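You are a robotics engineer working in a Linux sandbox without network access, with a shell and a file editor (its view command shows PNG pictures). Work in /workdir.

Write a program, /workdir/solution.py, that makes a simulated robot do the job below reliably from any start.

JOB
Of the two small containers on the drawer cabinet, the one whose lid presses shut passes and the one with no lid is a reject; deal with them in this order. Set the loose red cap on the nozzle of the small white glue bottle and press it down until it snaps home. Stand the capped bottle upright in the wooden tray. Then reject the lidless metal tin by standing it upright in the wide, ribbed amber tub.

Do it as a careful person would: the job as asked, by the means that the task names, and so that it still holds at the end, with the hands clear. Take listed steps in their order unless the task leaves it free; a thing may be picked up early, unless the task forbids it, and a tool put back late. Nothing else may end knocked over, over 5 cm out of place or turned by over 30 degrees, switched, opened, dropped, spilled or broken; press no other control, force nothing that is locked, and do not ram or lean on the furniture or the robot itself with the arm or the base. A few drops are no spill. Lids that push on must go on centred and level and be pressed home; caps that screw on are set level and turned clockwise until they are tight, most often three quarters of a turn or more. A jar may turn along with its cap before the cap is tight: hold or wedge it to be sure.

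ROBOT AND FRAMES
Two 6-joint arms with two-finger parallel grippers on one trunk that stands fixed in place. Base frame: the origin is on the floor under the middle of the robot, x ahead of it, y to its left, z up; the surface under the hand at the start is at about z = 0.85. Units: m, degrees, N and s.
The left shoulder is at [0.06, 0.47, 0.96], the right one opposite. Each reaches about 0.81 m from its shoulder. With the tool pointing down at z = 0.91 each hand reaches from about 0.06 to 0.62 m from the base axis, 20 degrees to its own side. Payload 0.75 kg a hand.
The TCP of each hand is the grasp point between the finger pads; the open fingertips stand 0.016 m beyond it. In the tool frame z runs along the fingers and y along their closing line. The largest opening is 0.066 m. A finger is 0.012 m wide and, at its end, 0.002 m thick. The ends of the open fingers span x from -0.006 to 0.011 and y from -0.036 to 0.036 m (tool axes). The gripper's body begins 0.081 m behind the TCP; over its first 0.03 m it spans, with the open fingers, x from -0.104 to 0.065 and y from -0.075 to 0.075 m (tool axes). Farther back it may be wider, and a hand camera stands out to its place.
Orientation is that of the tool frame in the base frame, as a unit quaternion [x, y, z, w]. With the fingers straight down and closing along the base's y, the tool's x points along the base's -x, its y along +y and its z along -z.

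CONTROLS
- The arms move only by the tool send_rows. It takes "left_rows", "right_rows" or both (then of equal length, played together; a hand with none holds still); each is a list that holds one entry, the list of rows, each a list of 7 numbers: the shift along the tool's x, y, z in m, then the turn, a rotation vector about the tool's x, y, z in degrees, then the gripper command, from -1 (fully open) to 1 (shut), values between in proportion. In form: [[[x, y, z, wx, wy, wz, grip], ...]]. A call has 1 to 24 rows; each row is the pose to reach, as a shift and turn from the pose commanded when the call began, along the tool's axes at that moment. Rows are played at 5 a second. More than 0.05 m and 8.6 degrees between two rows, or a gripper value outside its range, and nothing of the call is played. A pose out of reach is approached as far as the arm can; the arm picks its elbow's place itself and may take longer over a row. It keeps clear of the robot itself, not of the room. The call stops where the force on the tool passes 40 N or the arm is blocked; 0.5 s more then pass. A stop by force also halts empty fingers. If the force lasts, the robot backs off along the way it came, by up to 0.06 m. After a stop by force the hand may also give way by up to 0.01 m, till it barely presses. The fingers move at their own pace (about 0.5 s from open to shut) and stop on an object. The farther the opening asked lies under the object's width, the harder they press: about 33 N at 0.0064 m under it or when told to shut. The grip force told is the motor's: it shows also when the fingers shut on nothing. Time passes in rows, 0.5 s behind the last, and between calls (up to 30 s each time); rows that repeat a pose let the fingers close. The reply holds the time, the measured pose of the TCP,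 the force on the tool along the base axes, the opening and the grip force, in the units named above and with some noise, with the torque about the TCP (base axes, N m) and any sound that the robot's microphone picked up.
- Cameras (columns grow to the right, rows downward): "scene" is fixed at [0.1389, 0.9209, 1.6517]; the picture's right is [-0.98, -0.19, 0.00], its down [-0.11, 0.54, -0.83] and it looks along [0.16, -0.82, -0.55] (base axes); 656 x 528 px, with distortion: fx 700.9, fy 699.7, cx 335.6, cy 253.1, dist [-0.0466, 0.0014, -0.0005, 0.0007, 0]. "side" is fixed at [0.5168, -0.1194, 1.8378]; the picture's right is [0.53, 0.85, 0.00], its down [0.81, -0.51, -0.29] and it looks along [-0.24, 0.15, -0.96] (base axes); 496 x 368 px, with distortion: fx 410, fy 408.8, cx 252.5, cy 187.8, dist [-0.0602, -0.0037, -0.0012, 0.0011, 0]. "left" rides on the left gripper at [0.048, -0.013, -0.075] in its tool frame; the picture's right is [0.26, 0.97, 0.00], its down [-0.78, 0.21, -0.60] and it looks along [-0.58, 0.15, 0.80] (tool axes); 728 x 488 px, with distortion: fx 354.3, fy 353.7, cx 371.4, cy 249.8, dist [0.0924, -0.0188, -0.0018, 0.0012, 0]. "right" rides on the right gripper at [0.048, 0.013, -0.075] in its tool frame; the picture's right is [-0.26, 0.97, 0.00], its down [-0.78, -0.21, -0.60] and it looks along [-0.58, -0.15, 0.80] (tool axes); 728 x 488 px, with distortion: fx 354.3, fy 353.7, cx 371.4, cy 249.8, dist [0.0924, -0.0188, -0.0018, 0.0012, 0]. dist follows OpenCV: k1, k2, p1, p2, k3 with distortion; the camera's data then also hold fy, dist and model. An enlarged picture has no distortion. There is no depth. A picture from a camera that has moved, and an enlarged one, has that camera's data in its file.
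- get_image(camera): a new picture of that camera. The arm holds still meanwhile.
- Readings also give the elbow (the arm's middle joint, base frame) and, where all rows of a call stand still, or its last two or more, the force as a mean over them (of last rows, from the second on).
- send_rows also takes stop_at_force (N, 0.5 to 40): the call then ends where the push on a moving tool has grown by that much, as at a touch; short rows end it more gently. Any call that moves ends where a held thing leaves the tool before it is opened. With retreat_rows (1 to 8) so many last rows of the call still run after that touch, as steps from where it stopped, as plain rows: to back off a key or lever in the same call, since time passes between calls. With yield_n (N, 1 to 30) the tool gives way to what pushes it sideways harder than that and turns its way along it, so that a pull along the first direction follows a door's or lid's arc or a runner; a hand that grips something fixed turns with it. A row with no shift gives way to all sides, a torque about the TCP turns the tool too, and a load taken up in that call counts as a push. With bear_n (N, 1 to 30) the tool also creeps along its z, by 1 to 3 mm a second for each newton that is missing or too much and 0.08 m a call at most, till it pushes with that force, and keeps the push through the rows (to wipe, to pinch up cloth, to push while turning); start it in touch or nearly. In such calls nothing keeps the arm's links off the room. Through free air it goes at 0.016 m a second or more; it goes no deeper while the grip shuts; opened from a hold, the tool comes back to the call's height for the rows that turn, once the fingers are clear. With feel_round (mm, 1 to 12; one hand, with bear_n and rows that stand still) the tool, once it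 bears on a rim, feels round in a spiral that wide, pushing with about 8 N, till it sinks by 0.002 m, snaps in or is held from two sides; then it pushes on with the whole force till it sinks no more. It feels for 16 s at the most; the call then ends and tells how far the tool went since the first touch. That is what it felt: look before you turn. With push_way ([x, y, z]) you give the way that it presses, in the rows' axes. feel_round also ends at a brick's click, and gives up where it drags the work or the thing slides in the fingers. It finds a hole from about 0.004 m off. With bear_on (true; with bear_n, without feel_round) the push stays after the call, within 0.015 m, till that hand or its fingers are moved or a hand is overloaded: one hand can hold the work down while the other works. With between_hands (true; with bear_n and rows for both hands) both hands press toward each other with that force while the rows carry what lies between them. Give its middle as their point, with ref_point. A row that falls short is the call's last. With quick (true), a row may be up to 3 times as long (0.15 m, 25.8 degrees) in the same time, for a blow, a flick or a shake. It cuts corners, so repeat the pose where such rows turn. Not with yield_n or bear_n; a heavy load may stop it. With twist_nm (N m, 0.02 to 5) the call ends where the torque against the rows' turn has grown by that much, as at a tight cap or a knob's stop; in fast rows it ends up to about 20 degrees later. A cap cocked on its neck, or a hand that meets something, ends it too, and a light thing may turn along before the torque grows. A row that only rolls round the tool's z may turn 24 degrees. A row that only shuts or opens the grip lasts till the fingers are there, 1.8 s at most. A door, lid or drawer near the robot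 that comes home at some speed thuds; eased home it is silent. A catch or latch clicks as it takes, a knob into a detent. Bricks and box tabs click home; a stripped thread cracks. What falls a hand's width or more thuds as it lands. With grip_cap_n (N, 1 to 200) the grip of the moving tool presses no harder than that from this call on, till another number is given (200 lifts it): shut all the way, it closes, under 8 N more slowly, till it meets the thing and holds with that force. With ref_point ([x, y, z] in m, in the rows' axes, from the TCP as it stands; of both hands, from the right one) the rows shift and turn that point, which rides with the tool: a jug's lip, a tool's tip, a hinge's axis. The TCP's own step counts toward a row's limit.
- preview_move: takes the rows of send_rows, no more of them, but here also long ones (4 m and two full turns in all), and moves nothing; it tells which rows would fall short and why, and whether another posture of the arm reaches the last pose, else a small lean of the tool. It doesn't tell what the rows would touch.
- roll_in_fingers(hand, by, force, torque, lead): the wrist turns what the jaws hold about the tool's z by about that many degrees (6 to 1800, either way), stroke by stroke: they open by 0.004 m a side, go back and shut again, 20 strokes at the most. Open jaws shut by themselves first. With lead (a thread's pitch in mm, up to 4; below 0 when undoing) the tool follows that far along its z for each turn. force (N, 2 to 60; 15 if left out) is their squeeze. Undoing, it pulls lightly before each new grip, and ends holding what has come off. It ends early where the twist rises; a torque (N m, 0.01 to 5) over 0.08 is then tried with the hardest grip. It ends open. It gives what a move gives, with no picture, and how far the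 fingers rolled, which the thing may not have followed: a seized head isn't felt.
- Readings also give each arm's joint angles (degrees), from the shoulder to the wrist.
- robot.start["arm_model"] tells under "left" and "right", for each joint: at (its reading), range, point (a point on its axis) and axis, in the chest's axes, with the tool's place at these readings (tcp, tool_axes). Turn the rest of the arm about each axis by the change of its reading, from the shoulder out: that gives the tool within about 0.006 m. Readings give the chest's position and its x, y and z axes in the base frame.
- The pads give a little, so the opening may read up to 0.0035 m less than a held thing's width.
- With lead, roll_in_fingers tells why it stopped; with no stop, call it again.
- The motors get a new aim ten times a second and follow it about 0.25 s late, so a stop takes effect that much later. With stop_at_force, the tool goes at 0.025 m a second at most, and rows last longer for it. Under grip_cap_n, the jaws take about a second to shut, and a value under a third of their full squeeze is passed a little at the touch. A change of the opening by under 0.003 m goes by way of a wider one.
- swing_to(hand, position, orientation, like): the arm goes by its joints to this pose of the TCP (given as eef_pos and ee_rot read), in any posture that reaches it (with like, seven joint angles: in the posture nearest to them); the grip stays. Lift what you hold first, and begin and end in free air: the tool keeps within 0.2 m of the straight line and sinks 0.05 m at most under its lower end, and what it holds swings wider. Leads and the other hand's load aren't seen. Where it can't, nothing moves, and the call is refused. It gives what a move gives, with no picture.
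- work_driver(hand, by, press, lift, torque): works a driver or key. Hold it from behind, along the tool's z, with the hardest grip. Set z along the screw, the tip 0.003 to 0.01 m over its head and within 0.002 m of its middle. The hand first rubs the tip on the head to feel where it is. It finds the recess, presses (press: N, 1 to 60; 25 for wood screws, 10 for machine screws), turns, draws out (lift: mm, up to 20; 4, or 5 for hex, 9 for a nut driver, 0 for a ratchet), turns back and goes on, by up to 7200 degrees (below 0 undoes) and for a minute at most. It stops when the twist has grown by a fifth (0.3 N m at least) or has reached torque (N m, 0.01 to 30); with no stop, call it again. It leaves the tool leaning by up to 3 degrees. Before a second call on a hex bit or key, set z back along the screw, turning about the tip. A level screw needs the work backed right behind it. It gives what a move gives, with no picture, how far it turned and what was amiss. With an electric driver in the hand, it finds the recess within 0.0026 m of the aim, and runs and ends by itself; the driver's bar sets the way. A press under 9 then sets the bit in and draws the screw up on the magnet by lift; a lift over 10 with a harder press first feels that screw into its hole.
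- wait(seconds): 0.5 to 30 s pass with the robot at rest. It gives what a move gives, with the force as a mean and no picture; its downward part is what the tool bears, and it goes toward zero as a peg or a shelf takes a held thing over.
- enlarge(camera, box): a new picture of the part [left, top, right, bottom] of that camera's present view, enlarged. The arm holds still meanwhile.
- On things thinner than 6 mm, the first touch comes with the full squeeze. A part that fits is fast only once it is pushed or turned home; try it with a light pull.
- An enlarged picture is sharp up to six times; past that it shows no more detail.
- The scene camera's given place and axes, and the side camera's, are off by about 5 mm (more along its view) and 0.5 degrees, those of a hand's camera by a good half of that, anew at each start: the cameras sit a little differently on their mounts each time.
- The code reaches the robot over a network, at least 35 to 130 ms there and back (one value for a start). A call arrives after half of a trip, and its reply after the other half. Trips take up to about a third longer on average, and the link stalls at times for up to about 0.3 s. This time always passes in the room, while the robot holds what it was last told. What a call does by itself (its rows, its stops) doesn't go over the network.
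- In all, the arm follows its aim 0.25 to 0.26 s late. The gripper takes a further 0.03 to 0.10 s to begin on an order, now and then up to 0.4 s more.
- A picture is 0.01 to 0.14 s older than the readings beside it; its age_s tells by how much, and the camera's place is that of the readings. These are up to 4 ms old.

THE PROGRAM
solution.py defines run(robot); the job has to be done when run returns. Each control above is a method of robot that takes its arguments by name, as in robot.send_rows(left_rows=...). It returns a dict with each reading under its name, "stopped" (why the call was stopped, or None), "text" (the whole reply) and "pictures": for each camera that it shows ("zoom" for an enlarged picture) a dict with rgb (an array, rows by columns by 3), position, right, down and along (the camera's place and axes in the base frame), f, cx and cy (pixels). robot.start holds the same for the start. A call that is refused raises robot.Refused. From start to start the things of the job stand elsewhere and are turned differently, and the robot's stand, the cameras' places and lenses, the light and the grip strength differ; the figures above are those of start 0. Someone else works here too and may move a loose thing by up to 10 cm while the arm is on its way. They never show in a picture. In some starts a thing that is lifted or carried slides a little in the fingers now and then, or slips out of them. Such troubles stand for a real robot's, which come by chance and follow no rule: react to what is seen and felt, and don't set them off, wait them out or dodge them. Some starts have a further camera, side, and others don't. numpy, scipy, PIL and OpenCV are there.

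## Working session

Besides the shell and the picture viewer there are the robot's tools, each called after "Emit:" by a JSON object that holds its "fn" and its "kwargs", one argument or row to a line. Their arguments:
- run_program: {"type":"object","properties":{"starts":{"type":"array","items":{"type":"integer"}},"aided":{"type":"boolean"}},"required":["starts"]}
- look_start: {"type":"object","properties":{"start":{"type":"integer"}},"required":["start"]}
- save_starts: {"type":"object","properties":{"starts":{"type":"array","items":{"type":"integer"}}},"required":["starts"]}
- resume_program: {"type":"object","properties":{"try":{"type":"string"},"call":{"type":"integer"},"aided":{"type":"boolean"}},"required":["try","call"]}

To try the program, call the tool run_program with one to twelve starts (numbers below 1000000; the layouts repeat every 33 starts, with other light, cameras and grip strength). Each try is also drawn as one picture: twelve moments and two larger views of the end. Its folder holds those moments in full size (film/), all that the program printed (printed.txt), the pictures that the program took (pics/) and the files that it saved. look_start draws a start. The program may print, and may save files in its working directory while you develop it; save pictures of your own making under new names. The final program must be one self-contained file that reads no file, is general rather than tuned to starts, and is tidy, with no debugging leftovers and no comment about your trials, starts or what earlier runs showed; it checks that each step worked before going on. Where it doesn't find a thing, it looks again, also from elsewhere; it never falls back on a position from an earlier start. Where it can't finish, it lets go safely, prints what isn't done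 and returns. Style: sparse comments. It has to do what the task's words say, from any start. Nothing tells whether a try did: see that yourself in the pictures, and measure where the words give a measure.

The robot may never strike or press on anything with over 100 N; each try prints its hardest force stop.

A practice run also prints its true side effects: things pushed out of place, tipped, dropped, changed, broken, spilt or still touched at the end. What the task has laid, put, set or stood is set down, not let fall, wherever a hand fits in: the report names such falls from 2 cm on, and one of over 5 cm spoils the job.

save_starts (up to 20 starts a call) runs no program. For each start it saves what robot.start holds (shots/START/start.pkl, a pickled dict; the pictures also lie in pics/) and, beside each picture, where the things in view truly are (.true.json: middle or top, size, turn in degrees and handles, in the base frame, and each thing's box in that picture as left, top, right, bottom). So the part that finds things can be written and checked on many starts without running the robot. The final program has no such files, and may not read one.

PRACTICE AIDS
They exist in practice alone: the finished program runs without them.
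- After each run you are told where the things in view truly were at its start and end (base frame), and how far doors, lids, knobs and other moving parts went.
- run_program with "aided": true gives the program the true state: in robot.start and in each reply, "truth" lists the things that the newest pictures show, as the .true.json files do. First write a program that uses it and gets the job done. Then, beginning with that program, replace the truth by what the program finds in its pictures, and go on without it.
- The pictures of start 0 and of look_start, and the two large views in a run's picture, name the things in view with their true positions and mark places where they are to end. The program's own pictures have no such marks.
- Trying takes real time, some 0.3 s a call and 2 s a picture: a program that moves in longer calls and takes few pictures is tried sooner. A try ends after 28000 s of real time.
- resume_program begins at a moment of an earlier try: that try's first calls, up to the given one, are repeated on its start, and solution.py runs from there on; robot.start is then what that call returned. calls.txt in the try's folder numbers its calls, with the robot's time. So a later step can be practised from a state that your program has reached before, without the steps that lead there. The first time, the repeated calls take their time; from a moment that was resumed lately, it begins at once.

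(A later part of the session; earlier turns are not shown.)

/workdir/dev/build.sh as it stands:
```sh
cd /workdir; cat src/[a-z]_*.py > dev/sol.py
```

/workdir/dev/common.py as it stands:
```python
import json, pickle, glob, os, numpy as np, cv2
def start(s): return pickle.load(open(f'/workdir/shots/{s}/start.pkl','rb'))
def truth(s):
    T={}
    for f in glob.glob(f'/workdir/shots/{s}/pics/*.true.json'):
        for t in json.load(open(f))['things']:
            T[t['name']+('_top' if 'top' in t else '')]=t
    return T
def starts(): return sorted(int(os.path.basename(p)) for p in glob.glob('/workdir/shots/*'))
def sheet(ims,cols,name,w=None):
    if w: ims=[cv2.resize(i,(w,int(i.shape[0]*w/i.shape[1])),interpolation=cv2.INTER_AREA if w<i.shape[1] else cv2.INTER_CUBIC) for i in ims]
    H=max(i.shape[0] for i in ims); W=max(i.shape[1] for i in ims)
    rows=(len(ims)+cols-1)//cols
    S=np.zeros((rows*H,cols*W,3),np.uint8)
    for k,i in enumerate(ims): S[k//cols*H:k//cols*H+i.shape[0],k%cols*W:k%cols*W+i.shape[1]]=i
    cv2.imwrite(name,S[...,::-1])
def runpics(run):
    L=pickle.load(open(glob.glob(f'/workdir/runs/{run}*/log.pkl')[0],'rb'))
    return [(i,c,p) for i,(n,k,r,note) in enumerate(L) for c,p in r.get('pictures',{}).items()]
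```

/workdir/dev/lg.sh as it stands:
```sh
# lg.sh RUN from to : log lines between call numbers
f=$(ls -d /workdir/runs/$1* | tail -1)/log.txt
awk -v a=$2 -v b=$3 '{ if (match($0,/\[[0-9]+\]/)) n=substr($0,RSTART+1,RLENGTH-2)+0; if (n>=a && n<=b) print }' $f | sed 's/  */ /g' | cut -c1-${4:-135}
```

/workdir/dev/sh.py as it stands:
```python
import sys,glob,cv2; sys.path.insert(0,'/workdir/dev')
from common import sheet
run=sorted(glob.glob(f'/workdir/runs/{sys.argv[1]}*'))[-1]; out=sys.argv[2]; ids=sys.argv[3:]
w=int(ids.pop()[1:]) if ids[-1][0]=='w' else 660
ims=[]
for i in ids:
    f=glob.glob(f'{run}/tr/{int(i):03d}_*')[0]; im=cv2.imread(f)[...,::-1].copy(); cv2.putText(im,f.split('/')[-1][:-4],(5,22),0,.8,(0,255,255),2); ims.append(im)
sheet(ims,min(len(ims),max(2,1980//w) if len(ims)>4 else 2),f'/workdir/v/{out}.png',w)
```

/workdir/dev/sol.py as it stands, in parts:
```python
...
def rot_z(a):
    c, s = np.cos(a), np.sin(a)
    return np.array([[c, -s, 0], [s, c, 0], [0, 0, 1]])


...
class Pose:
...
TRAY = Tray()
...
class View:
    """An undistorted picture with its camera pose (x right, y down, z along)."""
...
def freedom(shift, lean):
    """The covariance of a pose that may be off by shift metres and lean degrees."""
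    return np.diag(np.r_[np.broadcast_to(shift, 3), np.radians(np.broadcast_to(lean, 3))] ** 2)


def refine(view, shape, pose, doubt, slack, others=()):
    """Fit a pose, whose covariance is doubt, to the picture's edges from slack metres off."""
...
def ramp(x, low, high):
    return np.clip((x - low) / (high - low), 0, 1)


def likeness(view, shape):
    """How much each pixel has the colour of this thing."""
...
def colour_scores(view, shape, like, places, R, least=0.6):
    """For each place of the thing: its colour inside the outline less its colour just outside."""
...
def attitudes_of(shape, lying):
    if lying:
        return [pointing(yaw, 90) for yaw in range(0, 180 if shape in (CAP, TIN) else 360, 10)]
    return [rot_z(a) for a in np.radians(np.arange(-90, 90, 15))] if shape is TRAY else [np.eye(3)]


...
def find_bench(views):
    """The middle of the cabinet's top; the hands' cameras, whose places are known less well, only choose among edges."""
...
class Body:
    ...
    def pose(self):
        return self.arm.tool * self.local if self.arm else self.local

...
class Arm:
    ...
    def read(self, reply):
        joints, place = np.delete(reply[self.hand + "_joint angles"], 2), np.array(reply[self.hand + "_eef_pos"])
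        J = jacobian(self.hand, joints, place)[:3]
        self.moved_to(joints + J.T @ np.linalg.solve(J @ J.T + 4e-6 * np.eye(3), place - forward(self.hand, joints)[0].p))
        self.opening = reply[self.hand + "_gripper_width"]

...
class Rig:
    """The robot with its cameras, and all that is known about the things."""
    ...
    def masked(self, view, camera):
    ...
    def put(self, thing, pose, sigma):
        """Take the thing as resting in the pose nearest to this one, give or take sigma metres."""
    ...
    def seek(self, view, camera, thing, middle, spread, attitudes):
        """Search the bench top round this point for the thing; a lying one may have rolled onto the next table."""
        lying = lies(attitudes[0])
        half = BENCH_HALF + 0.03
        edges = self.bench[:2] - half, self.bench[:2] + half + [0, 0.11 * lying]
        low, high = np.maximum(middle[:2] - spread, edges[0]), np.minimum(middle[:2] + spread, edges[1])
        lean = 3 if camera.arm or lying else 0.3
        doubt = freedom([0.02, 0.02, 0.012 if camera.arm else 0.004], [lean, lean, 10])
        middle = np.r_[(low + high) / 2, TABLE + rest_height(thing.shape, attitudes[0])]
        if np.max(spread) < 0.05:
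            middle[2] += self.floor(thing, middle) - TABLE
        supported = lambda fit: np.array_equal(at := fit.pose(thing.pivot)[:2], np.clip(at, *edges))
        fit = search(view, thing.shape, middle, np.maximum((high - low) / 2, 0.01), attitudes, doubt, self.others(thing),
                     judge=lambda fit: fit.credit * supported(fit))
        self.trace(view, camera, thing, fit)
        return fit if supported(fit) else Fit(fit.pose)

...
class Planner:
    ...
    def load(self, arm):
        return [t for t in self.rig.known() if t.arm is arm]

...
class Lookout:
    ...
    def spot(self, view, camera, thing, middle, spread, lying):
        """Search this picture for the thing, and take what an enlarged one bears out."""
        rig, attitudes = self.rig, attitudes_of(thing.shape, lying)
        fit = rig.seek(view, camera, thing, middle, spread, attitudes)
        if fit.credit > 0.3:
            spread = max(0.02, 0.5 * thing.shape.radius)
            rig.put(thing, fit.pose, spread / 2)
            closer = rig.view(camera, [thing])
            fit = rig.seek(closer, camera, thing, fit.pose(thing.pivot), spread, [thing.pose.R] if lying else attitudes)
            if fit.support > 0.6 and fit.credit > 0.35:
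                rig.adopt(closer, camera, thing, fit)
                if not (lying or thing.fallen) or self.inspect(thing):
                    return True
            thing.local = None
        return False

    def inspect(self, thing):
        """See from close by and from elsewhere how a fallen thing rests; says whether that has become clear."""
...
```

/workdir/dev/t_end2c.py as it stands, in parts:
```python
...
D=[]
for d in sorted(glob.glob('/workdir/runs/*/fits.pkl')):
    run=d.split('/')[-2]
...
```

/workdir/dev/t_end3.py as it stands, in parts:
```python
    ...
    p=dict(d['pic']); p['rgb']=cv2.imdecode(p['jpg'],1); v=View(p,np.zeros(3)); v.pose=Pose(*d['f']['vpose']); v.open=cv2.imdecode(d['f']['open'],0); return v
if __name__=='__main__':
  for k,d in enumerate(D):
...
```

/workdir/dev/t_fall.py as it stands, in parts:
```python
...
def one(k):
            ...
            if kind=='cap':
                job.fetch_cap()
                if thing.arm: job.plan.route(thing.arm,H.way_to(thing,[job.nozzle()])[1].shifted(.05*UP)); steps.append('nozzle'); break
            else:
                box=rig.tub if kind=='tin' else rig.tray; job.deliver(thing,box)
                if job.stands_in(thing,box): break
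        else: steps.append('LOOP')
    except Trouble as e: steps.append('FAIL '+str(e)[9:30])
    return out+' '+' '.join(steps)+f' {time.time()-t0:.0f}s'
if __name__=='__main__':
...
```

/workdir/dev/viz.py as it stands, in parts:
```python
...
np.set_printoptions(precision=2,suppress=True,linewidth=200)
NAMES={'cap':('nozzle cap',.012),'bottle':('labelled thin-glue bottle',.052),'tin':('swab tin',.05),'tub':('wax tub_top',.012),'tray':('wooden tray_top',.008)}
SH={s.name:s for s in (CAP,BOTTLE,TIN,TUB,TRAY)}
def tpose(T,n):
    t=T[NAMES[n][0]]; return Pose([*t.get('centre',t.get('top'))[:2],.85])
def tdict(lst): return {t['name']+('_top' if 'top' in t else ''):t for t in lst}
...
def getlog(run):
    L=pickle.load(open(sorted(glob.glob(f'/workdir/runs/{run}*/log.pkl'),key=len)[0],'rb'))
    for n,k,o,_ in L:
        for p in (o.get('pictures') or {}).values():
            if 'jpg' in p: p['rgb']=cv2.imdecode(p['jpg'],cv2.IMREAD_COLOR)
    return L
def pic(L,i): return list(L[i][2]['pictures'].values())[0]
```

```bash
cd /workdir; sh dev/lg.sh 048_start212 40 90 130 | grep -v -E ' (tub|tin) s[01]' | sed 's/tub\[[^]]*\] //; s/tin\[[^]]*\]//' | head -120
```

```text
 [40] scene f3602 bottle s0.77/0.66 c0.86 v0.46 miss [-0.9 10.1 10.6] [ 0.8 0.1 -0. ] z1.1
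 [41] left f432 bottle s0.86/0.67 c1.00 v0.30 miss [-2.1 -2.7 0.8] [-0.4 -0.9 0. ] z0.7
 [42] right f966 bottle s0.05/0.03 c0.00 v0.73 miss [-1. -2.7 5.3] [-0.4 0.2 0.9] z1.2
 [42] right f966 cap s0.13/0.03 c0.00 v0.30 miss [-7.3 -6.5 2.9] [5.7 4.7 0. ] z0.4
[42] seat [ 1.7 1.3 111.4] 0.2107
[43] nudge [ 0.1 0.2 107.2] 0.7886
[44] thread [ 0.5 -0.1 96. ] 1.7733
[45] press 0.089 [-0.2 -0.5 87.8] 
[46] press 0.081 [ 0.2 -0.6 83.8] 
[47] SOUND snap
[47] press 3 [-0.2 0.4 82.3] snap
[47] >> pull t=30
 [49] left f368 bottle s0.93/0.84 c0.86 v0.35 miss [-0. -0.2 -0.1] [-0.1 0.5 0.8] z0.2
[49] << pull None tray[-2.2 48.1 -0. ]  bottle[-1.6 -5.4 1.8]
[49] << cap_bottle None tray[-2.2 48.1 -0. ]  bottle[-1.6 -5.4 1.8]
[49] >> set_down bottle t=30
 [53] left f378 bottle s0.87/0.79 c0.78 v0.36 miss [ 0.4 -0.2 -0.1] [-0.2 -0.7 0.1] z0.5
 [54] left f354 tray s0.67/0.59 c0.28 v0.29 miss [-0.1 3. -2. ] [ 0.6 -0. -1. ] z0.5
 [54] left f354 bottle s0.92/0.82 c0.79 v0.37 miss [ 0.1 -0. 0. ] [-0.1 -0.2 1.1] z0.2
 [55] left f380 tray s0.67/0.59 c0.27 v0.29 miss [-0.4 2.4 -0. ] [ 0.1 0.1 -0.8] z0.3
 [57] left f382 bottle s0.85/0.74 c0.85 v0.36 miss [ 0.4 -0.2 -0.2] [-0.1 -0.3 1.1] z0.3
 [59] left f383 bottle s0.88/0.63 c0.86 v0.34 miss [-2.5 3.8 0.5] [4.4 2.5 1.8] z4.6
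[60] down 0.002 [ 2.5 -5.2 40.3]
[61] down 0.005 [ 2.4 -5. 40.2]
[61] >> release bottle t=34
[62] SOUND thud
[63] << release bottle None tray[-2.1 48.2 -0. ]  bottle[13. 86.2 37.6]
[63] << set_down bottle None tray[-2.1 48.2 -0. ]  bottle[13. 86.2 37.6]
 [64] scene f3733 bottle s0.26/0.22 c0.53 v0.67 miss [ -5.4 -13.9 0.1] [0. 0.2 0.2] z1.6
 [65] side f2761 bottle s0.38/0.27 c0.96 v0.91 miss [-11.8 -55.3 -7.5] [-1.1 1.3 0.7] z6.4
 [66] left f437 bottle s0.12/0.05 c-0.10 v0.35 miss [ 0.7 -4.4 2.3] [-0.6 0.5 0. ] z0.6
 [67] right f1373 bottle s0.18/0.14 c0.37 v0.46 miss [-31. 6.7 -39.6] [-2. -0.4 -0.1] z3.8
[67] Trouble: the bottle is not where it was
[67] error Trouble
[67] >> recover t=37
[68] << recover None tray[-2.1 48.2 -0. ] 
[68] >> locate bottle t=37
 [69] scene f654 bottle s0.62/0.38 c0.30 v0.57 at [491.1 -94.1 906.1] [ 0. -0. 1.]
 [69] scene f654 bottle s0.30/0.20 c0.52 v1.00 at [ 715.8 -135.6 905.1] [-0. -0. 1.]
 [70] side f423 bottle s0.55/0.48 c0.94 v1.00 at [ 483.6 -117.6 903.5] [0. 0. 1.]
 [71] side f2747 bottle s0.35/0.26 c0.90 v1.00 miss [ 2.5 -2.2 5. ] [-0.4 0.6 0.4] z0.6
 [71] side f423 bottle s0.56/0.42 c0.99 v1.00 at [ 482.2 -146.7 905.2] [0. 0. 1.]
 [72] side f2744 bottle s0.30/0.22 c0.89 v1.00 miss [ 4. 26.8 4.9] [-0.3 0.4 0.4] z2.6
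 [73] left f354 bottle s0.21/0.14 c0.25 v0.57 at [ 629.5 -125.5 896.5] [0. 0. 1.]
 [73] left f354 bottle s0.35/0.27 c0.22 v0.66 at [ 608.6 -272. 911.2] [ 0. -0. 1.]
 [74] right f354 bottle s0.34/0.26 c0.18 v0.67 at [ 637.4 -129.1 897.1] [-0. 0. 1.]
 [74] right f354 bottle s0.32/0.23 c0.36 v1.00 at [ 697.9 -234.5 915.7] [0.1 0.1 1. ]
 [78] right f354 bottle s0.26/0.23 c0.60 v0.88 at [456.2 -76.4 901.9] [ 0.1 -0. 1. ]
 [78] right f354 bottle s0.82/0.76 c0.90 v1.00 at [ 479.7 -103.2 876.9] [ 0. -1. -0.1]
 [79] right f1214 bottle s0.74/0.54 c0.96 v1.00 miss [-1.2 -0.6 4.6] [ 2.7 11.9 0.1] z0.9
[79] >> inspect bottle t=68
 [83] scene f4192 bottle s0.46/0.29 c0.86 v0.86 miss [ 6.8 -13.2 32.2] [-92.4 -2.3 -1.6] z51.0
 [83] side f2341 bottle s0.35/0.29 c0.92 v1.00 miss [ 10.5 -11.8 33.7] [-92.1 -2.1 0.2] z49.7
 [83] right f1024 bottle s0.21/0.16 c0.50 v0.68 miss [ -5.4 -24.3 35.3] [-91.4 -2.2 -3.4] z37.9
 [83] scene f4192 bottle s0.80/0.72 c0.96 v0.89 miss [ 5.3 -46.5 3.6] [-2.2 -0.1 -4.2] z5.6
 [83] side f2341 bottle s0.95/0.87 c1.00 v0.74 miss [ 5.4 -52.2 10.5] [-1.6 -0.6 -4.3] z5.8
 [83] right f1024 bottle s0.50/0.42 c0.98 v1.00 miss [ 7.9 -6.1 7.7] [-4.3 5.3 -4.7] z2.6
 [83] scene f4192 bottle s0.80/0.72 c0.96 v0.89 miss [0.3 4.8 3.6] [-0.5 -0. 0.1] z0.6
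 [83] right f1024 bottle s0.68/0.59 c0.76 v1.00 miss [ 3.2 38.7 6.4] [ 1. -0.1 1.5] z4.2
[83] << inspect bottle True tray[-2.3 47.7 -0. ]  bottle[-1.9 -8.3 0.6]
[83] << locate bottle True tray[-2.3 47.7 -0. ]  bottle[-1.9 -8.3 0.6]
[83] choose bottle -inf
[83] choose bottle -inf
[83] choose bottle -inf
[83] >> stand_up bottle t=96
[83] choose bottle -inf
[83] >> shift bottle t=96
[83] choose bottle 0.0155 right 50.0 [ 58.4 24.3 103.7 -42. 69.2 -55.1]
[83] choose bottle 0.0159 right 50.0 [ 55. 26.8 99.3 -42.8 68.8 -58.6]
[83] choose bottle 0.016 right 50.0 [ 60.4 28.2 96.8 -40.5 72.6 -55.9]
[83] choose bottle -inf
[83] choose bottle 0.0158 left 50.0 [ 69.1 50.1 56.4 -40. 85.5 -54.6]
[83] choose bottle 0.0166 left 50.0 [ 66.9 49.2 57.6 -36.6 90.4 -62.7]
[83] choose bottle 0.0127 right 60.0 [ 60.9 38.6 73.3 -24.2 43.4 27.3]
[83] choose bottle -inf
[83] choose bottle 0.0162 right 50.0 [ 37.7 11.2 125.5 -68.6 25. -82.8]
[83] choose bottle 0.0163 right 50.0 [ 41.2 7.9 130.6 -71.1 26.6 -77.1]
[83] choose bottle 0.0158 right 60.0 [ 31.7 15.7 112.3 -32. 29.7 56.6]
[83] choose bottle 0.0125 right 60.0 [ 29.3 19.8 106.3 -16.3 23.8 45.1]
[83] choose bottle -inf
[83] choose bottle -inf
[83] << shift bottle False tray[-2.3 47.7 -0. ]  bottle[-1.9 -8.3 0.6]
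[83] Trouble: there is no way to stand the bottle up
[83] error Trouble
[83] >> recover t=99
[85] << recover None tray[-2.3 47.7 -0. ]  bottle[-1.9 -8.3 0.6]
[85] choose bottle -inf
[85] choose bottle -inf
[85] choose bottle -inf
[85] >> stand_up bottle t=100
[85] choose bottle -inf
[85] >> shift bottle t=100
[85] choose bottle 0.0155 right 50.0 [ 58.4 24.3 103.7 -42. 69.2 -55.1]
[85] choose bottle 0.0159 right 50.0 [ 55. 26.8 99.3 -42.8 68.8 -58.6]
[85] choose bottle 0.016 right 50.0 [ 60.4 28.2 96.8 -40.5 72.6 -55.9]
[85] choose bottle -inf
[85] choose bottle 0.0158 left 50.0 [ 69.1 50.1 56.4 -40. 85.5 -54.6]
[85] choose bottle 0.0166 left 50.0 [ 66.9 49.2 57.6 -36.6 90.4 -62.7]
[85] choose bottle 0.0127 right 60.0 [ 60.9 38.6 73.3 -24.2 43.4 27.3]
[85] choose bottle -inf
[85] choose bottle 0.0162 right 50.0 [ 37.7 11.2 125.5 -68.6 25. -82.8]
[85] choose bottle 0.0163 right 50.0 [ 41.2 7.9 130.6 -71.1 26.6 -77.1]
[85] choose bottle 0.0158 right 60.0 [ 31.7 15.7 112.3 -32. 29.7 56.6]
[85] choose bottle 0.0125 right 60.0 [ 29.3 19.8 106.3 -16.3 23.8 45.1]
[85] choose bottle -inf
[85] choose bottle -inf
[85] << shift bottle False tray[-2.3 47.7 -0. ]  bottle[-1.9 -8.3 0.6]
[85] Trouble: there is no way to stand the bottle up
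[85] error Trouble
[85] >> recover t=103
[86] << recover None tray[-2.3 47.7 -0. ]  bottle[-1.9 -8.3 0.6]
[86] choose bottle -inf
[86] choose bottle -inf
[86] choose bottle -inf
[86] >> stand_up bottle t=104
[86] choose bottle -inf
[86] >> shift bottle t=104
[86] choose bottle 0.0155 right 50.0 [ 58.4 24.3 103.7 -42. 69.2 -55.1]
[86] choose bottle 0.0159 right 50.0 [ 55. 26.8 99.3 -42.8 68.8 -58.6]
[86] choose bottle 0.016 right 50.0 [ 60.4 28.2 96.8 -40.5 72.6 -55.9]
```

View /workdir/runs/048_start212/film.png

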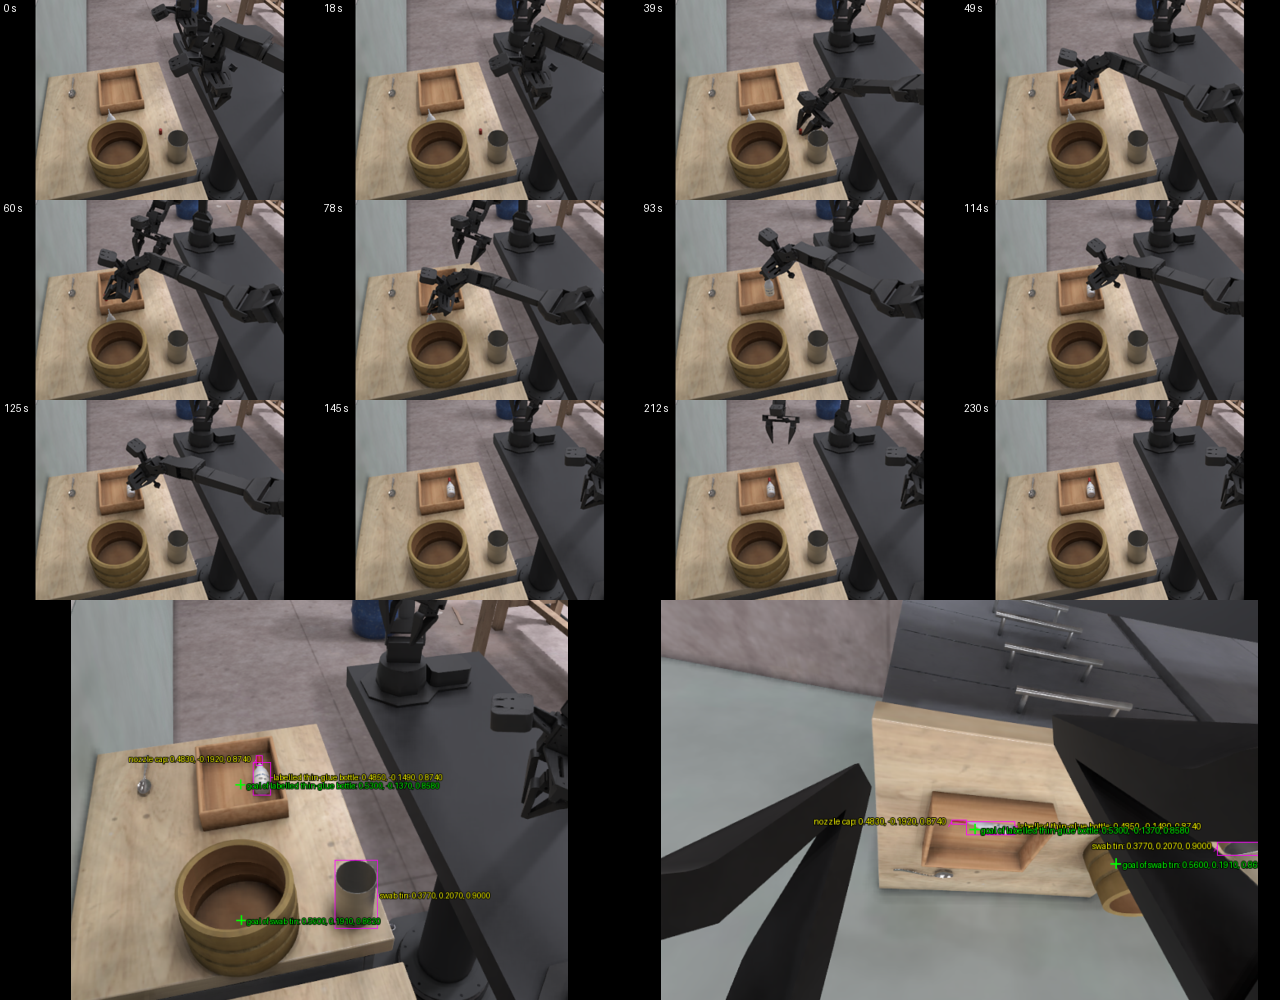

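```bash
cd /workdir; grep -E 'tray s' runs/048_start212/log.txt | sed 's/  */ /g' | cut -c1-120; grep -E '<< survey' runs/048_start212/log.txt; python dev/sh.py 048_start212 a 2 7 54 w500; ls runs/048_start212/tr | head -12
```

```text
 [3] scene f654 tray s0.90/0.81 c0.55 v1.00 at [ 530.2 -139.2 866.1] [-0. -0. 1.]
 [4] scene f1554 tray s0.77/0.70 c0.59 v0.88 miss [-0.2 56. -6.2] [ 1.2 0.1 -0.1] z1.8
 [7] side f423 tray s1.00/0.94 c0.92 v1.00 miss [ 2.1 -58.4 -47.4] [ 2.5 -2.3 -0.5] z12.1
 [7] right f354 tray s0.95/0.82 c0.82 v1.00 miss [ 8.7 -38.6 0.7] [-1.4 -0.7 4.9] z3.4
 [10] left f354 tray s0.42/0.24 c0.25 v0.29 miss [22.1 13.5 6.2] [ 1.5 -2.1 -2.5] z2.8
 [11] left f480 tray s0.62/0.49 c0.25 v0.30 miss [ 55. -50.8 1.5] [-0.1 0.5 -7.9] z7.3
 [12] scene f2169 tray s0.77/0.72 c0.57 v0.86 miss [ 0.1 1.5 -1.4] [ 1.1 0.1 -7.3] z2.7
 [29] right f354 tray s1.00/0.92 c0.63 v0.41 miss [ -4.3 -33.1 20.9] [2.5 4.6 6.2] z2.1
 [54] left f354 tray s0.67/0.59 c0.28 v0.29 miss [-0.1 3. -2. ] [ 0.6 -0. -1. ] z0.5
 [55] left f380 tray s0.67/0.59 c0.27 v0.29 miss [-0.4 2.4 -0. ] [ 0.1 0.1 -0.8] z0.3
[7] << survey  None tub[-1.4 -2.8  0.5] tray[-0.3 49.4 -0. ] tin[-2.  -3.5  0. ] bottle[-0.7 -2.6 -0. ] cap[-1.5 -3.3  0.1]
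002_scene.jpg
003_scene.jpg
004_scene.jpg
005_scene.jpg
006_scene.jpg
007_left.jpg
007_right.jpg
007_scene.jpg
007_side.jpg
010_left.jpg
011_left.jpg
012_scene.jpg
```

View /workdir/v/a.png

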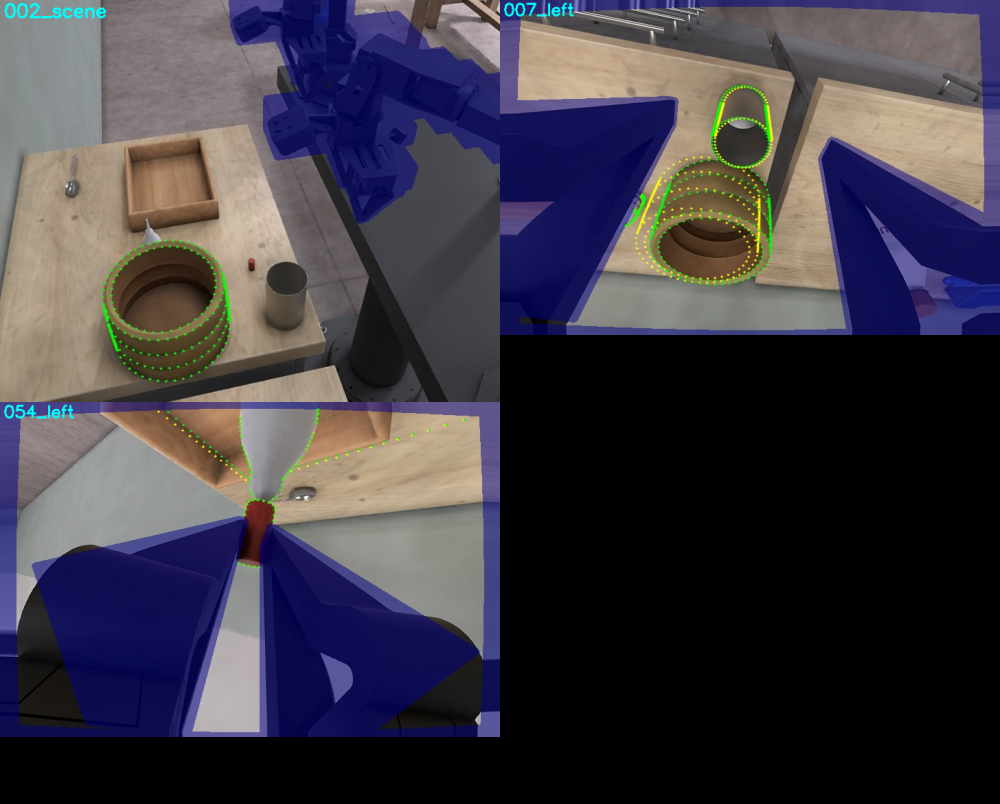

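```bash
cd /workdir; python dev/sh.py 048_start212 a 4 12 w600; cat dev/t_sv2.py | head -60; cat dev/t_sv.py | head -60; ls shots | wc -l
```

```text
from viz import *; import wrap,time,sol,sys,os
sol.Arm.anchor=lambda s:None; sol.Planner.travel=lambda *a:1/0
class R: pass
def one(s):
    log=[]
    def trace(rig,view,camera,thing,fit):
        z=rig.surprise(view,camera,thing,fit) if thing.local and fit.support else 0
        if fit.support<.62 or z>3: log.append(f'{camera.name[:2]}:{thing.shape.name} {fit.support:.2f} z{z:.0f}')
    sol.Rig.trace=trace
    r=R(); r.start=start(s); r.Refused=Exception; t=time.time(); job=Job(r); rig=job.rig
    try: job.eyes.survey()
    except ZeroDivisionError: log.append('uncal')
    e=np.array([(x.pose.p-tpose(truth(s),x.shape.name).p)[:2] for x in rig.known()])*1e3; m=np.median(e,0)
    return f"{s} {time.time()-t:.0f}s {np.linalg.norm(m):.0f} {np.linalg.norm(e-m,axis=1).round().astype(int)} "+', '.join(log)
from multiprocessing import Pool
for l in Pool(2).imap(one,map(int,sys.argv[1:])): print(l)
from viz import *; import wrap,time,sol,sys,os
os.makedirs('/tmp/off',exist_ok=True); os.chdir('/tmp/off'); wrap.install(sol); sol.Arm.anchor=lambda s:None; sol.Planner.travel=lambda *a:1/0
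np.set_printoptions(precision=1,suppress=True)
class R: pass
s=int(sys.argv[1]); r=R(); r.start=start(s); r.Refused=Exception
job=Job(wrap.Log(r)); rig=job.rig
try: job.eyes.survey()
except ZeroDivisionError: pass
print(open('log.txt').read().replace('  ',' ').replace('  ',' ')); print(*[f"{n}{((x.pose.p-tpose(truth(s),n).p)*1e3)[:2]}" for x in rig.known() for n in [x.shape.name]])
sheet([cv2.imread(f)[...,::-1] for f in sorted(glob.glob('tr/000_*'))],2,f'/workdir/v/s{s}.png',700); os.system('rm tr/*')
93
```

View /workdir/v/a.png

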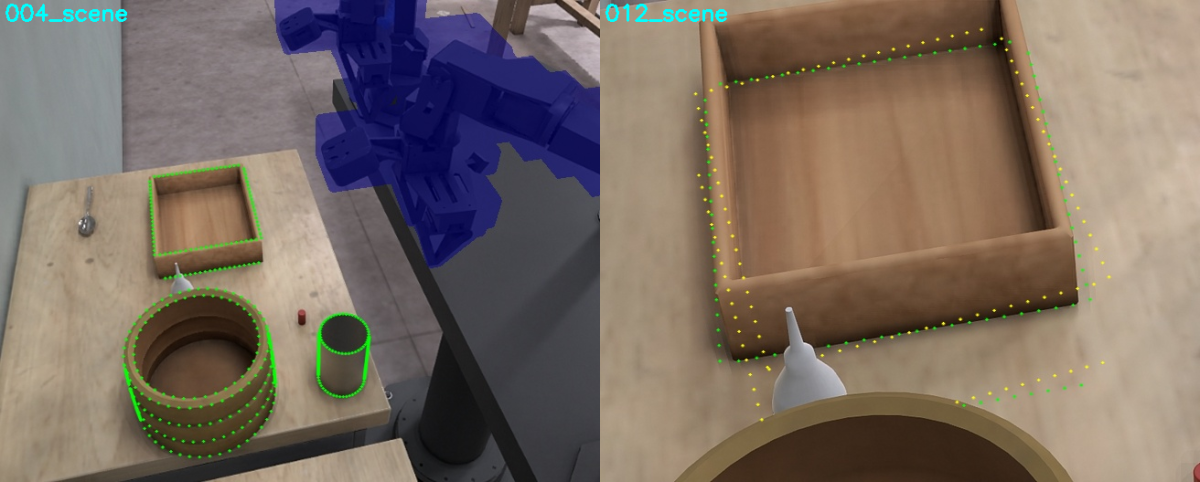

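```bash
cd /workdir/dev; cat > t_big.py <<'E'
import glob,re,sys,numpy as np
n=0
for f in sorted(glob.glob('/workdir/runs/*/log.txt')):
    run=f.split('/')[-2]
    if run<sys.argv[1]: continue
    n+=1; seen=set()
    for l in open(f):
        if '<< survey' in l or '<< set_down' in l or '<< locate' in l:
            for name,v in re.findall(r'(\w+)\[([-\d. e+]+)\]',l):
                v=np.array(v.split(),float)
                if len(v)==3 and np.linalg.norm(v[:2])>20 and name not in seen: seen.add(name); print(run,l.split()[0],l.split()[2:4],name,v)
print(n)
E
python t_big.py 030; cat > t_al.py <<'E'
from viz import *
L=getlog('048_start212'); F=pickle.load(open('/workdir/runs/048_start212/fits.pkl','rb'))
f3=[f for f in F if f['name']=='tray'][0]; f4=[f for f in F if f['name']=='tray'][1]
w=View(L[0][2]['pictures']['scene']).wood
v=View(pic(L,4),w); v.pose=Pose(*f4['vpose']); v.open=cv2.imdecode(f4['open'],0); others=[(SH[n],Pose(p,R)) for n,p,R in f4['others']]
for slack in (.029,.0115,.005):
    fit=refine(v,TRAY,Pose(*f4['exp']),freedom([.02,.02,.004],[.3,.3,10]),slack,others); fit.colour=colour_scores(v,TRAY,likeness(v,TRAY),fit.pose.p[None],fit.pose.R)[0]
    print(fit.pose.p,fit.support,fit.firm,fit.colour,fit.credit)
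print(f3['pose'],f4['exp'])
E
python t_al.py
```

```text
034_start104 [234] ['locate', 'tin'] tin [-68.6 -84.5 825. ]
034_start119 [7] ['survey', 'None'] tray [-15.3  23.3  -0. ]
035_start119 [7] ['survey', 'None'] tray [-14.   24.6  -0. ]
044_start57 [195] ['locate', 'tin'] tin [ 30.9 -92.1 106. ]
045_start119 [7] ['survey', 'None'] tray [-14.   24.7  -0. ]
048_start212 [7] ['survey', 'None'] tray [-0.3 49.4 -0. ]
048_start212 [63] ['set_down', 'bottle'] bottle [13.  86.2 37.6]
122
[ 0.53 -0.14  0.85] 0.9649920667997823 0.8972864108536939 0.4597127056121827 0.7393651898713668
[ 0.53 -0.14  0.85] 0.9649947132987643 0.8972905102944373 0.4597343063354492 0.7394019585596385
[ 0.53 -0.14  0.85] 0.964998562482404 0.8972966063733879 0.45967131614685064 0.7393035988268426
(array([ 0.53, -0.14,  0.84]), array([[ 1.  , -0.01, -0.  ],
       [ 0.01,  1.  , -0.01],
       [ 0.  ,  0.01,  1.  ]])) (array([ 0.53, -0.14,  0.85]), array([[ 1.  , -0.01,  0.  ],
       [ 0.01,  1.  ,  0.  ],
       [-0.  , -0.  ,  1.  ]]))
```

```bash
cd /workdir; grep -E 'tray s' runs/045_start119/log.txt | sed 's/  */ /g' | cut -c1-120 | head -5; grep -E '<< survey' runs/045_start119/log.txt;  grep -E 'tray s|<< set_down b' runs/035_start119/log.txt | sed 's/  */ /g' | cut -c1-120 | head -12; cat > dev/t_q.py <<'E'
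import glob,re,sys,numpy as np
R={}
for f in sorted(glob.glob('/workdir/runs/*/log.txt')):
    run=f.split('/')[-2]
    if run<'030': continue
    for l in open(f):
        if '<< survey' in l: break
        m=re.match(r'\s+\[\d+\] (\w+) f(\d+) (\w+) s([\d.]+)/([-\d.]+) c([-\d.]+) v([\d.]+)',l)
        if m and m[1]=='scene' and int(m[2])>900: R.setdefault(m[3],[]).append((float(m[4]),float(m[5]),float(m[6]),run))
for n,r in R.items():
    a=np.array([x[:3] for x in r]); print(n,len(r),'sup',np.percentile(a[:,0],[0,5,50]),'col',np.percentile(a[:,2],[0,5,25,50]).round(2),[(x[0],x[3][9:]) for x in sorted(r)[:5]])
E
python dev/t_q.py
```

```text
 [3] scene f652 tray s0.73/0.59 c0.83 v0.58 at [ 419.2 -221.8 865.8] [0. 0. 1.]
 [4] scene f1741 tray s0.75/0.62 c0.79 v0.57 miss [-10.2 17. 3.3] [ 0.2 -0. 0.1] z0.5
 [7] side f468 tray s0.61/0.47 c0.58 v0.89 miss [ 0.1 -6.2 -0.5] [-1.7 4.1 0.4] z1.5
 [7] right f354 tray s0.73/0.63 c0.74 v0.89 miss [ 2.3 0.9 -8.3] [ 1.5 6. -1.4] z2.7
 [10] left f354 tray s0.85/0.55 c0.29 v0.37 miss [31.9 15.8 9.7] [ 0.7 -2.4 0.1] z6.2
[7] << survey  None tub[2.9 4.  0.5] tray[-14.   24.7  -0. ] tin[ 1.6  4.1 -0. ] bottle[2.6 3.2 0. ] cap[1.5 4.6 0.1]
 [3] scene f652 tray s0.61/0.43 c0.81 v0.57 at [ 416.9 -217.5 871.1] [ 0. -0. 1.]
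 [4] scene f1737 tray s0.75/0.61 c0.79 v0.57 miss [-8.2 13.5 4.1] [0.2 0. 0. ] z0.4
 [7] side f468 tray s0.60/0.46 c0.58 v0.88 miss [ 0.3 -6.3 0.6] [-2. 4.1 0.4] z1.5
 [7] right f354 tray s0.73/0.63 c0.74 v0.89 miss [ 2.4 1.1 -8.3] [ 1.5 6. -1.4] z2.7
tub 122 sup [0.76 0.8  0.85] col [0.78 0.91 0.96 0.98] [(0.76, '148'), (0.76, '139'), (0.77, '148'), (0.78, '110'), (0.78, '62')]
tray 122 sup [0.65 0.77 0.95] col [0.44 0.58 0.68 0.71] [(0.65, '80'), (0.72, '140'), (0.73, '117'), (0.74, '117'), (0.75, '119')]
tin 116 sup [0.76   0.8275 0.9   ] col [0.43 0.56 0.71 0.87] [(0.76, '102'), (0.77, '226'), (0.78, '150'), (0.79, '170'), (0.8, '150')]
cap 115 sup [0.7  0.72 0.99] col [0.49 0.92 1.   1.  ] [(0.7, '113'), (0.71, '226'), (0.72, '140'), (0.72, '113'), (0.72, '145')]
bottle 118 sup [0.26 0.75 0.83] col [0.44 0.66 0.97 1.  ] [(0.26, '203'), (0.72, '200'), (0.73, '170'), (0.73, '106'), (0.73, '146')]
```

```bash
cd /workdir/dev; cat > t_al2.py <<'E'
"""tray: true fit against false ones in the enlarged start pictures"""
from viz import *; import os
if not os.path.exists('trays.pkl'):
  D={}
  for d in sorted(glob.glob('/workdir/runs/*/fits.pkl')):
    run=d.split('/')[-2]
    if run<'028': continue
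    F=pickle.load(open(d,'rb')); L=pickle.load(open(d.replace('fits','log'),'rb'))
    fs=[f for f in F if f['name']=='tray' and f['cam']=='scene' and f['f']>900 and f['i']<8]
    T=tdict(L[0][2].get('truth',[]))
    if not fs or 'wooden tray_top' not in T: continue
    f=fs[0]; D[run.split('_')[1]]=dict(f=f,pic=L[f['i']][2]['pictures']['zoom'],wood=View(L[0][2]['pictures']['scene']).wood,true=tpose(T,'tray').p)
  pickle.dump(D,open('trays.pkl','wb'))
D=pickle.load(open('trays.pkl','rb'))
def view(d):
    p=dict(d['pic']); p['rgb']=cv2.imdecode(p['jpg'],1); v=View(p,d['wood']); v.pose=Pose(*d['f']['vpose']); v.open=cv2.imdecode(d['f']['open'],0); return v
if __name__=='__main__':
  R=[]
  for s,d in D.items():
    v=view(d); others=[(SH[n],Pose(p,R)) for n,p,R in d['f']['others']]; like=likeness(v,TRAY); fits=[]
    for yaw in (0,90):
      for dx,dy in [(0,0),(0,.055),(0,-.055),(0,.012),(0,-.012)] if yaw==0 else [(a,b) for a in (-.02,.02) for b in (-.02,.02,.07)]:
        fit=refine(v,TRAY,Pose(d['true']+[dx,dy,0],rot_z(np.radians(yaw))),freedom([.02,.02,.004],[.3,.3,10]),.0115,others); fit.colour=colour_scores(v,TRAY,like,fit.pose.p[None],fit.pose.R)[0]
        fit.ok=yaw==0 and np.linalg.norm((fit.pose.p-d['true'])[:2])<.022; fits.append(fit)
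    t=max((f for f in fits if f.ok),key=lambda f:f.support); a=max((f for f in fits if not f.ok),key=lambda f:f.support)
    R.append((t.support-a.support,s,t.support,t.firm,t.colour,t.seen,a.support,a.firm,a.colour,a.seen,*(a.pose.p-d['true'])[:2]*1e3,abs(a.pose.R[1,0])))
  print(len(R))
  for r in sorted(R)[:14]: print(r[1],np.array(r[2:]))
E
time python t_al2.py
```

```text
77
start132 [  0.65   0.36   0.92   1.     0.63   0.51   0.56   1.   -17.3    4.18   1.  ]
start134 [  0.82   0.61   0.9    1.     0.76   0.58   0.54   1.   -35.13 -23.88   1.  ]
start102 [  0.94   0.8    0.79   0.79   0.87   0.79   0.91   0.71 -24.47  19.61   1.  ]
start220 [  0.51   0.23   0.39   0.95   0.44   0.34   0.73   0.97 -21.21  24.86   1.  ]
start118 [ 0.92  0.79  0.58  1.    0.83  0.67  0.54  0.8  -2.9  68.98  0.  ]
start210 [  0.57   0.4    0.51   0.73   0.46   0.36   0.44   0.86  15.91 -13.25   1.  ]
start60 [  0.98   0.92   0.69   1.     0.86   0.7    0.61   1.   -20.95  18.61   1.  ]
start206 [  0.81   0.63   0.7    1.     0.68   0.59   0.55   1.   -19.59 -24.31   1.  ]
start154 [ 0.99  0.91  0.68  1.    0.85  0.76  0.61  0.88 -7.07 42.29  0.  ]
start140 [  0.78   0.56   0.93   0.94   0.64   0.08   0.51   0.53  -5.44 -51.93   0.01]
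start119 [  0.9    0.77   0.91   0.49   0.74   0.61   0.79   0.57 -21.18  33.54   1.  ]
start26 [ 0.97  0.89  0.6   0.87  0.82  0.76  0.59  0.69 -3.12 48.52  0.01]
start186 [  0.99   0.92   0.66   1.     0.84   0.64   0.59   1.   -10.87  22.21   1.  ]
start21 [ 0.85  0.7   0.7   0.82  0.69  0.61  0.66  0.79 -0.47 61.7   0.  ]
real	1m3.866s
user	0m52.386s
sys	0m1.914s
```

```bash
cd /workdir/dev; cat > t_al3.py <<'E'
from t_al2 import *; import inspect,time,sys
src=inspect.getsource(sol.search)
def variant(bar):
    ns=dict(vars(sol)); exec(src.replace('0.85',str(bar)),ns); return ns['search']
J={'old':lambda f:f.credit,'new':lambda f:f.support**2*ramp(f.colour,0,.4)*ramp(f.seen,.1,.45)*ramp(f.firm,.1,.4),'sq':lambda f:f.credit*f.support**2}
for bar,j in ((.85,'old'),(.85,'sq'),(.93,'sq'),(.93,'new')):
  S=variant(bar); out=[]; t0=time.time()
  for s,d in D.items():
    v=view(d); others=[(SH[n],Pose(p,R)) for n,p,R in d['f']['others']]
    exp=Pose(*d['f']['exp']); att=attitudes_of(TRAY,False)
    fit=S(v,TRAY,exp.p+.025*UP,.0675,att if j=='old' else [exp.R]+att,freedom([.02,.02,.004],[.3,.3,10]),others,judge=J[j])
    e=(fit.pose.p-d['true'])[:2]*1e3
    if abs(fit.pose.R[1,0])>.1 or np.linalg.norm(e)>25 or fit.support<.75: out.append(f"{s[5:]}:{e.round()} {abs(fit.pose.R[1,0]):.1f} s{fit.support:.2f}")
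  print(bar,j,f'{time.time()-t0:.0f}s',*out)
E
python t_al3.py
```

```text
0.85 old 87s 119:[-22.  35.] 1.0 s0.76 212:[-0. 54.] 0.0 s0.75
0.85 sq 75s
0.93 sq 63s
0.93 new 79s
```

```bash
cd /workdir; cp dev/sol.py dev/sol_old.py; python - <<'E'
p='src/g_rig.py'; s=open(p).read()
s=s.replace("judge=lambda fit: fit.credit * supported(fit))","judge=lambda fit: fit.credit * fit.support ** 2 * supported(fit))")
open(p,'w').write(s)
p='src/i_job.py'; s=open(p).read()
s=s.replace("""spread, [thing.pose.R] if lying else attitudes)""","""spread, [thing.pose.R] + attitudes * (thing is rig.tray))""")
open(p,'w').write(s)
E
sh dev/build.sh; cd dev; cat > t_al4.py <<'E'
from viz import *; import sol_old,time
class R: pass
for M in (sol_old,sol):
  out=[]; t0=time.time()
  for s in starts():
    r=R(); r.start=start(s); rig=M.Rig(r); T=truth(s); cam=rig.cameras['scene']; v=rig.masked(M.View(r.start['pictures']['scene']),cam)
    rig.bench=M.find_bench({c:rig.masked(M.View(r.start["pictures"][n]),c) for n,c in rig.cameras.items()})
    for t in rig.things:
        fit=rig.seek(v,cam,t,rig.bench,M.BENCH_HALF+.01,M.attitudes_of(t.shape,False))
        e=(fit.pose.p-tpose(T,t.shape.name).p)[:2]*1e3
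        if fit.credit>.3: rig.put(t,fit.pose,.01)
        if fit.credit<=.3: out.append(f'{s}:{t.shape.name}-')
        elif np.linalg.norm(e)>33 or t is rig.tray and abs(fit.pose.R[1,0])>.1: out.append(f'{s}:{t.shape.name}{e.round()}s{fit.support:.2f}')
  print(f'{time.time()-t0:.0f}s',*out,flush=True)
E
timeout 570 python t_al4.py
```

```text
(no output)
```

```bash
cd /workdir/dev; sed -i 's/for M in (sol_old,sol)/for M in (sol,)/' t_al4.py; (python t_al4.py > /tmp/al4.txt 2>&1 &); cd ..; for f in runs/0[34]*/log.txt; do grep -B1 '>> release' $f | grep ' down ' | sed "s|^|$(dirname $f | cut -d/ -f2) |"; done | tr -d '[]' | awk '{print $NF, $1, $2, $4}' | sort -g | awk '{a[NR]=$0} END{print NR; for(i=1;i<=4;i++)print a[i]; for(i=NR-9;i<=NR;i++)print a[i]}'; cat dev/t_fall.py; cat dev/exp6.py; cat dev/plan.json
```

```text
260
-5.7 039_start171 170 0.005
-4.9 034_start118 89 0.005
-4.9 037_start137 104 0.005
-4.5 037_start142 90 0.005
7.3 037_start133 61 0.005
7.3 037_start138 124 0.005
7.5 038_start145 92 0.005
8.4 038_start146 99 0.005
8.7 038_start147 55 0.005
8.8 034_start107 65 0.005
9.5 034_start106 68 0.005
9.5 034_start117 57 0.005
10.2 038_start153 56 0.005
40.2 048_start212 61 0.005
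"""t_fall.py kind n: can random lying poses be recovered (plan only)"""
from viz import *; import time,sol,sys
sys.argv=[sys.argv[0],'0.579']+sys.argv[1:]
from t_plan import world
kind=sys.argv[2]
def one(k):
    rng=np.random.default_rng(k); s=k%23; job,rig=world(s); t0=time.time(); H=job.hands; steps=[]
    if kind!='cap':
        rig.bottle.reshape(CAPPED); rig.things.remove(rig.cap)
    if kind=='tin': rig.put(rig.bottle,Pose(rig.tray.pose.p),.001)
    thing=getattr(rig,kind); p0=thing.pose.p
    while 1:
        R=pointing(rng.uniform(0,360),90); m=p0+np.r_[rng.normal(0,.06,2),thing.shape.radius]
        if k%8==7: m=rig.tub.pose.p+np.r_[rng.normal(0,.015,2),.03] if kind=='tin' else rig.tray.pose.p+np.r_[rng.normal(0,.04,2),.03]
        rig.put(thing,Pose(m-R@thing.pivot,R),.001); hull=thing.pose(thing.shape.hull())
        if min(o.distance(p.inv()(hull)).min() for o,p in rig.others(thing))>-0.0005 and rig.on_bench(thing.middle)>0.01: break
    out=f'{k:2d} {(thing.middle*1e3)[:2].round()} yaw {np.degrees(np.arctan2(*thing.pose.axis[1::-1])):4.0f}'
    def pick(t,arm,grip,tool):
        steps.append(f'{arm.hand[0]} z{(grip.held.inv().p[2]*1e3):.0f} t{angle(grip.held.axis,-UP):.0f}')
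        arm.joints=inverse(arm.hand,tool.shifted(.02*UP)); arm.opening=grip.width; t.local,t.arm=grip.held,arm
    def down(t,aims,box=None):
        aim,st=H.way_to(t,aims()); arm=t.arm; spot=st*t.local
        job.plan.route(arm,st.shifted(aim.rise*UP)); rig.put(t,spot,.001); steps.append(box.shape.name if box else 'up' if t.upright else 'lay')
    H.pick,H.set_down=pick,down; job.eyes.expect=lambda *a:None
    for arm in rig.arms.values(): arm.joints=inverse(arm.hand,parked(arm.hand))
    try:
        for _ in range(4):
            if kind=='cap':
                job.fetch_cap()
                if thing.arm: job.plan.route(thing.arm,H.way_to(thing,[job.nozzle()])[1].shifted(.05*UP)); steps.append('nozzle'); break
            else:
                box=rig.tub if kind=='tin' else rig.tray; job.deliver(thing,box)
                if job.stands_in(thing,box): break
        else: steps.append('LOOP')
    except Trouble as e: steps.append('FAIL '+str(e)[9:30])
    return out+' '+' '.join(steps)+f' {time.time()-t0:.0f}s'
if __name__=='__main__':
    pass
    for l in map(one,range(*map(int,sys.argv[3:])) if ',' not in sys.argv[3] else [int(x) for x in sys.argv[3].split(',') if x]): print(l,flush=True)
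"""fault injection; PLAN maps layout -> fault"""
import sol, wrap, numpy as np, json
from common import truth
def layout(robot):
    T={t['name']:t for t in robot.start['truth'] if 'centre' in t}
    d=lambda s: sum(np.linalg.norm(np.array(T[n]['centre'])-truth(s)[n]['centre']) for n in ('swab tin','labelled thin-glue bottle') if n in T and n in truth(s))
    return min(range(23),key=d)
def inject(robot):
    fault=json.load(open('/workdir/dev/plan.json')).get(str(layout(robot))); state={'n':0}
    if not fault: return
    send=sol.Arm.send; travel=sol.Planner.travel
    if fault[0]=='drop':
        todo=sol.Job.to_do; keep={'tin':('tin',),'cap':('cap is',),'bottle':('bottle',)}[fault[1]]
        sol.Job.to_do=lambda s:[x for x in todo(s) if any(w in x[0] for w in keep)]
        _,kind,k,frac=fault[:4]; tilt=fault[4] if len(fault)>4 else None
        def faulty(arm,commands,**o):
            load=[t for t in arm.rig.known() if t.arm is arm]
            if load and load[0].shape.name==kind and state['n']<k:
                state['n']+=1
                if state['n']==k:
                    send(arm,commands[:int(frac*len(commands))+1])
                    if tilt:
                        t=arm.tool.turned(sol.turn(np.radians(tilt)),arm.tool.p); arm.follow(sol.straight(arm.tool,t),.02)
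                    wrap.say('DROP from',load[0].pose.p*1e3,loud=True)
                    arm.set_opening(arm.opening+.016); arm.set_opening(0)
                    return 'the held thing left the tool'
            return send(arm,commands,**o)
        sol.Arm.send=faulty
    if fault[0]=='drop' and fault[2]==7:
        press=sol.Job.press; sol.Arm.send=send
        def p(job,arm,goal):
            if state['n']: return press(job,arm,goal)
            state['n']=1; arm.set_opening(arm.opening+.016); job.plan.slide(arm,arm.tool.shifted(.035*sol.UP)); arm.set_opening(0); raise sol.Stopped('left the tool')
        sol.Job.press=p
    if fault[0]=='move':
        todo=sol.Job.to_do
        if fault[1] in('cap','bottle'): sol.Job.to_do=lambda s:todo(s)[:1] if 'cap' in todo(s)[0][0] else []
        _,kind,when,d=fault
        def before(cls,name,test):
            fn=getattr(cls,name)
            def g(s,*a,**k):
                if not state['n'] and test(s,*a):
                    state['n']=1; t=getattr(s.rig,kind); t.local=t.local.shifted(np.r_[d,0]); wrap.say('MOVED',kind,loud=True)
                return fn(s,*a,**k)
            setattr(cls,name,g)
        if when=='pick': before(sol.Job,'fetch_cap',lambda s:True)
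        if when=='cap': before(sol.Job,'cap_bottle',lambda s:s.rig.cap.arm)
        if when=='down': before(sol.Hands,'set_down',lambda s,t,aims,box=None:box and box.shape.name==kind)
def run(robot):
    inject(robot); wrap.main(sol,robot)
{}
```

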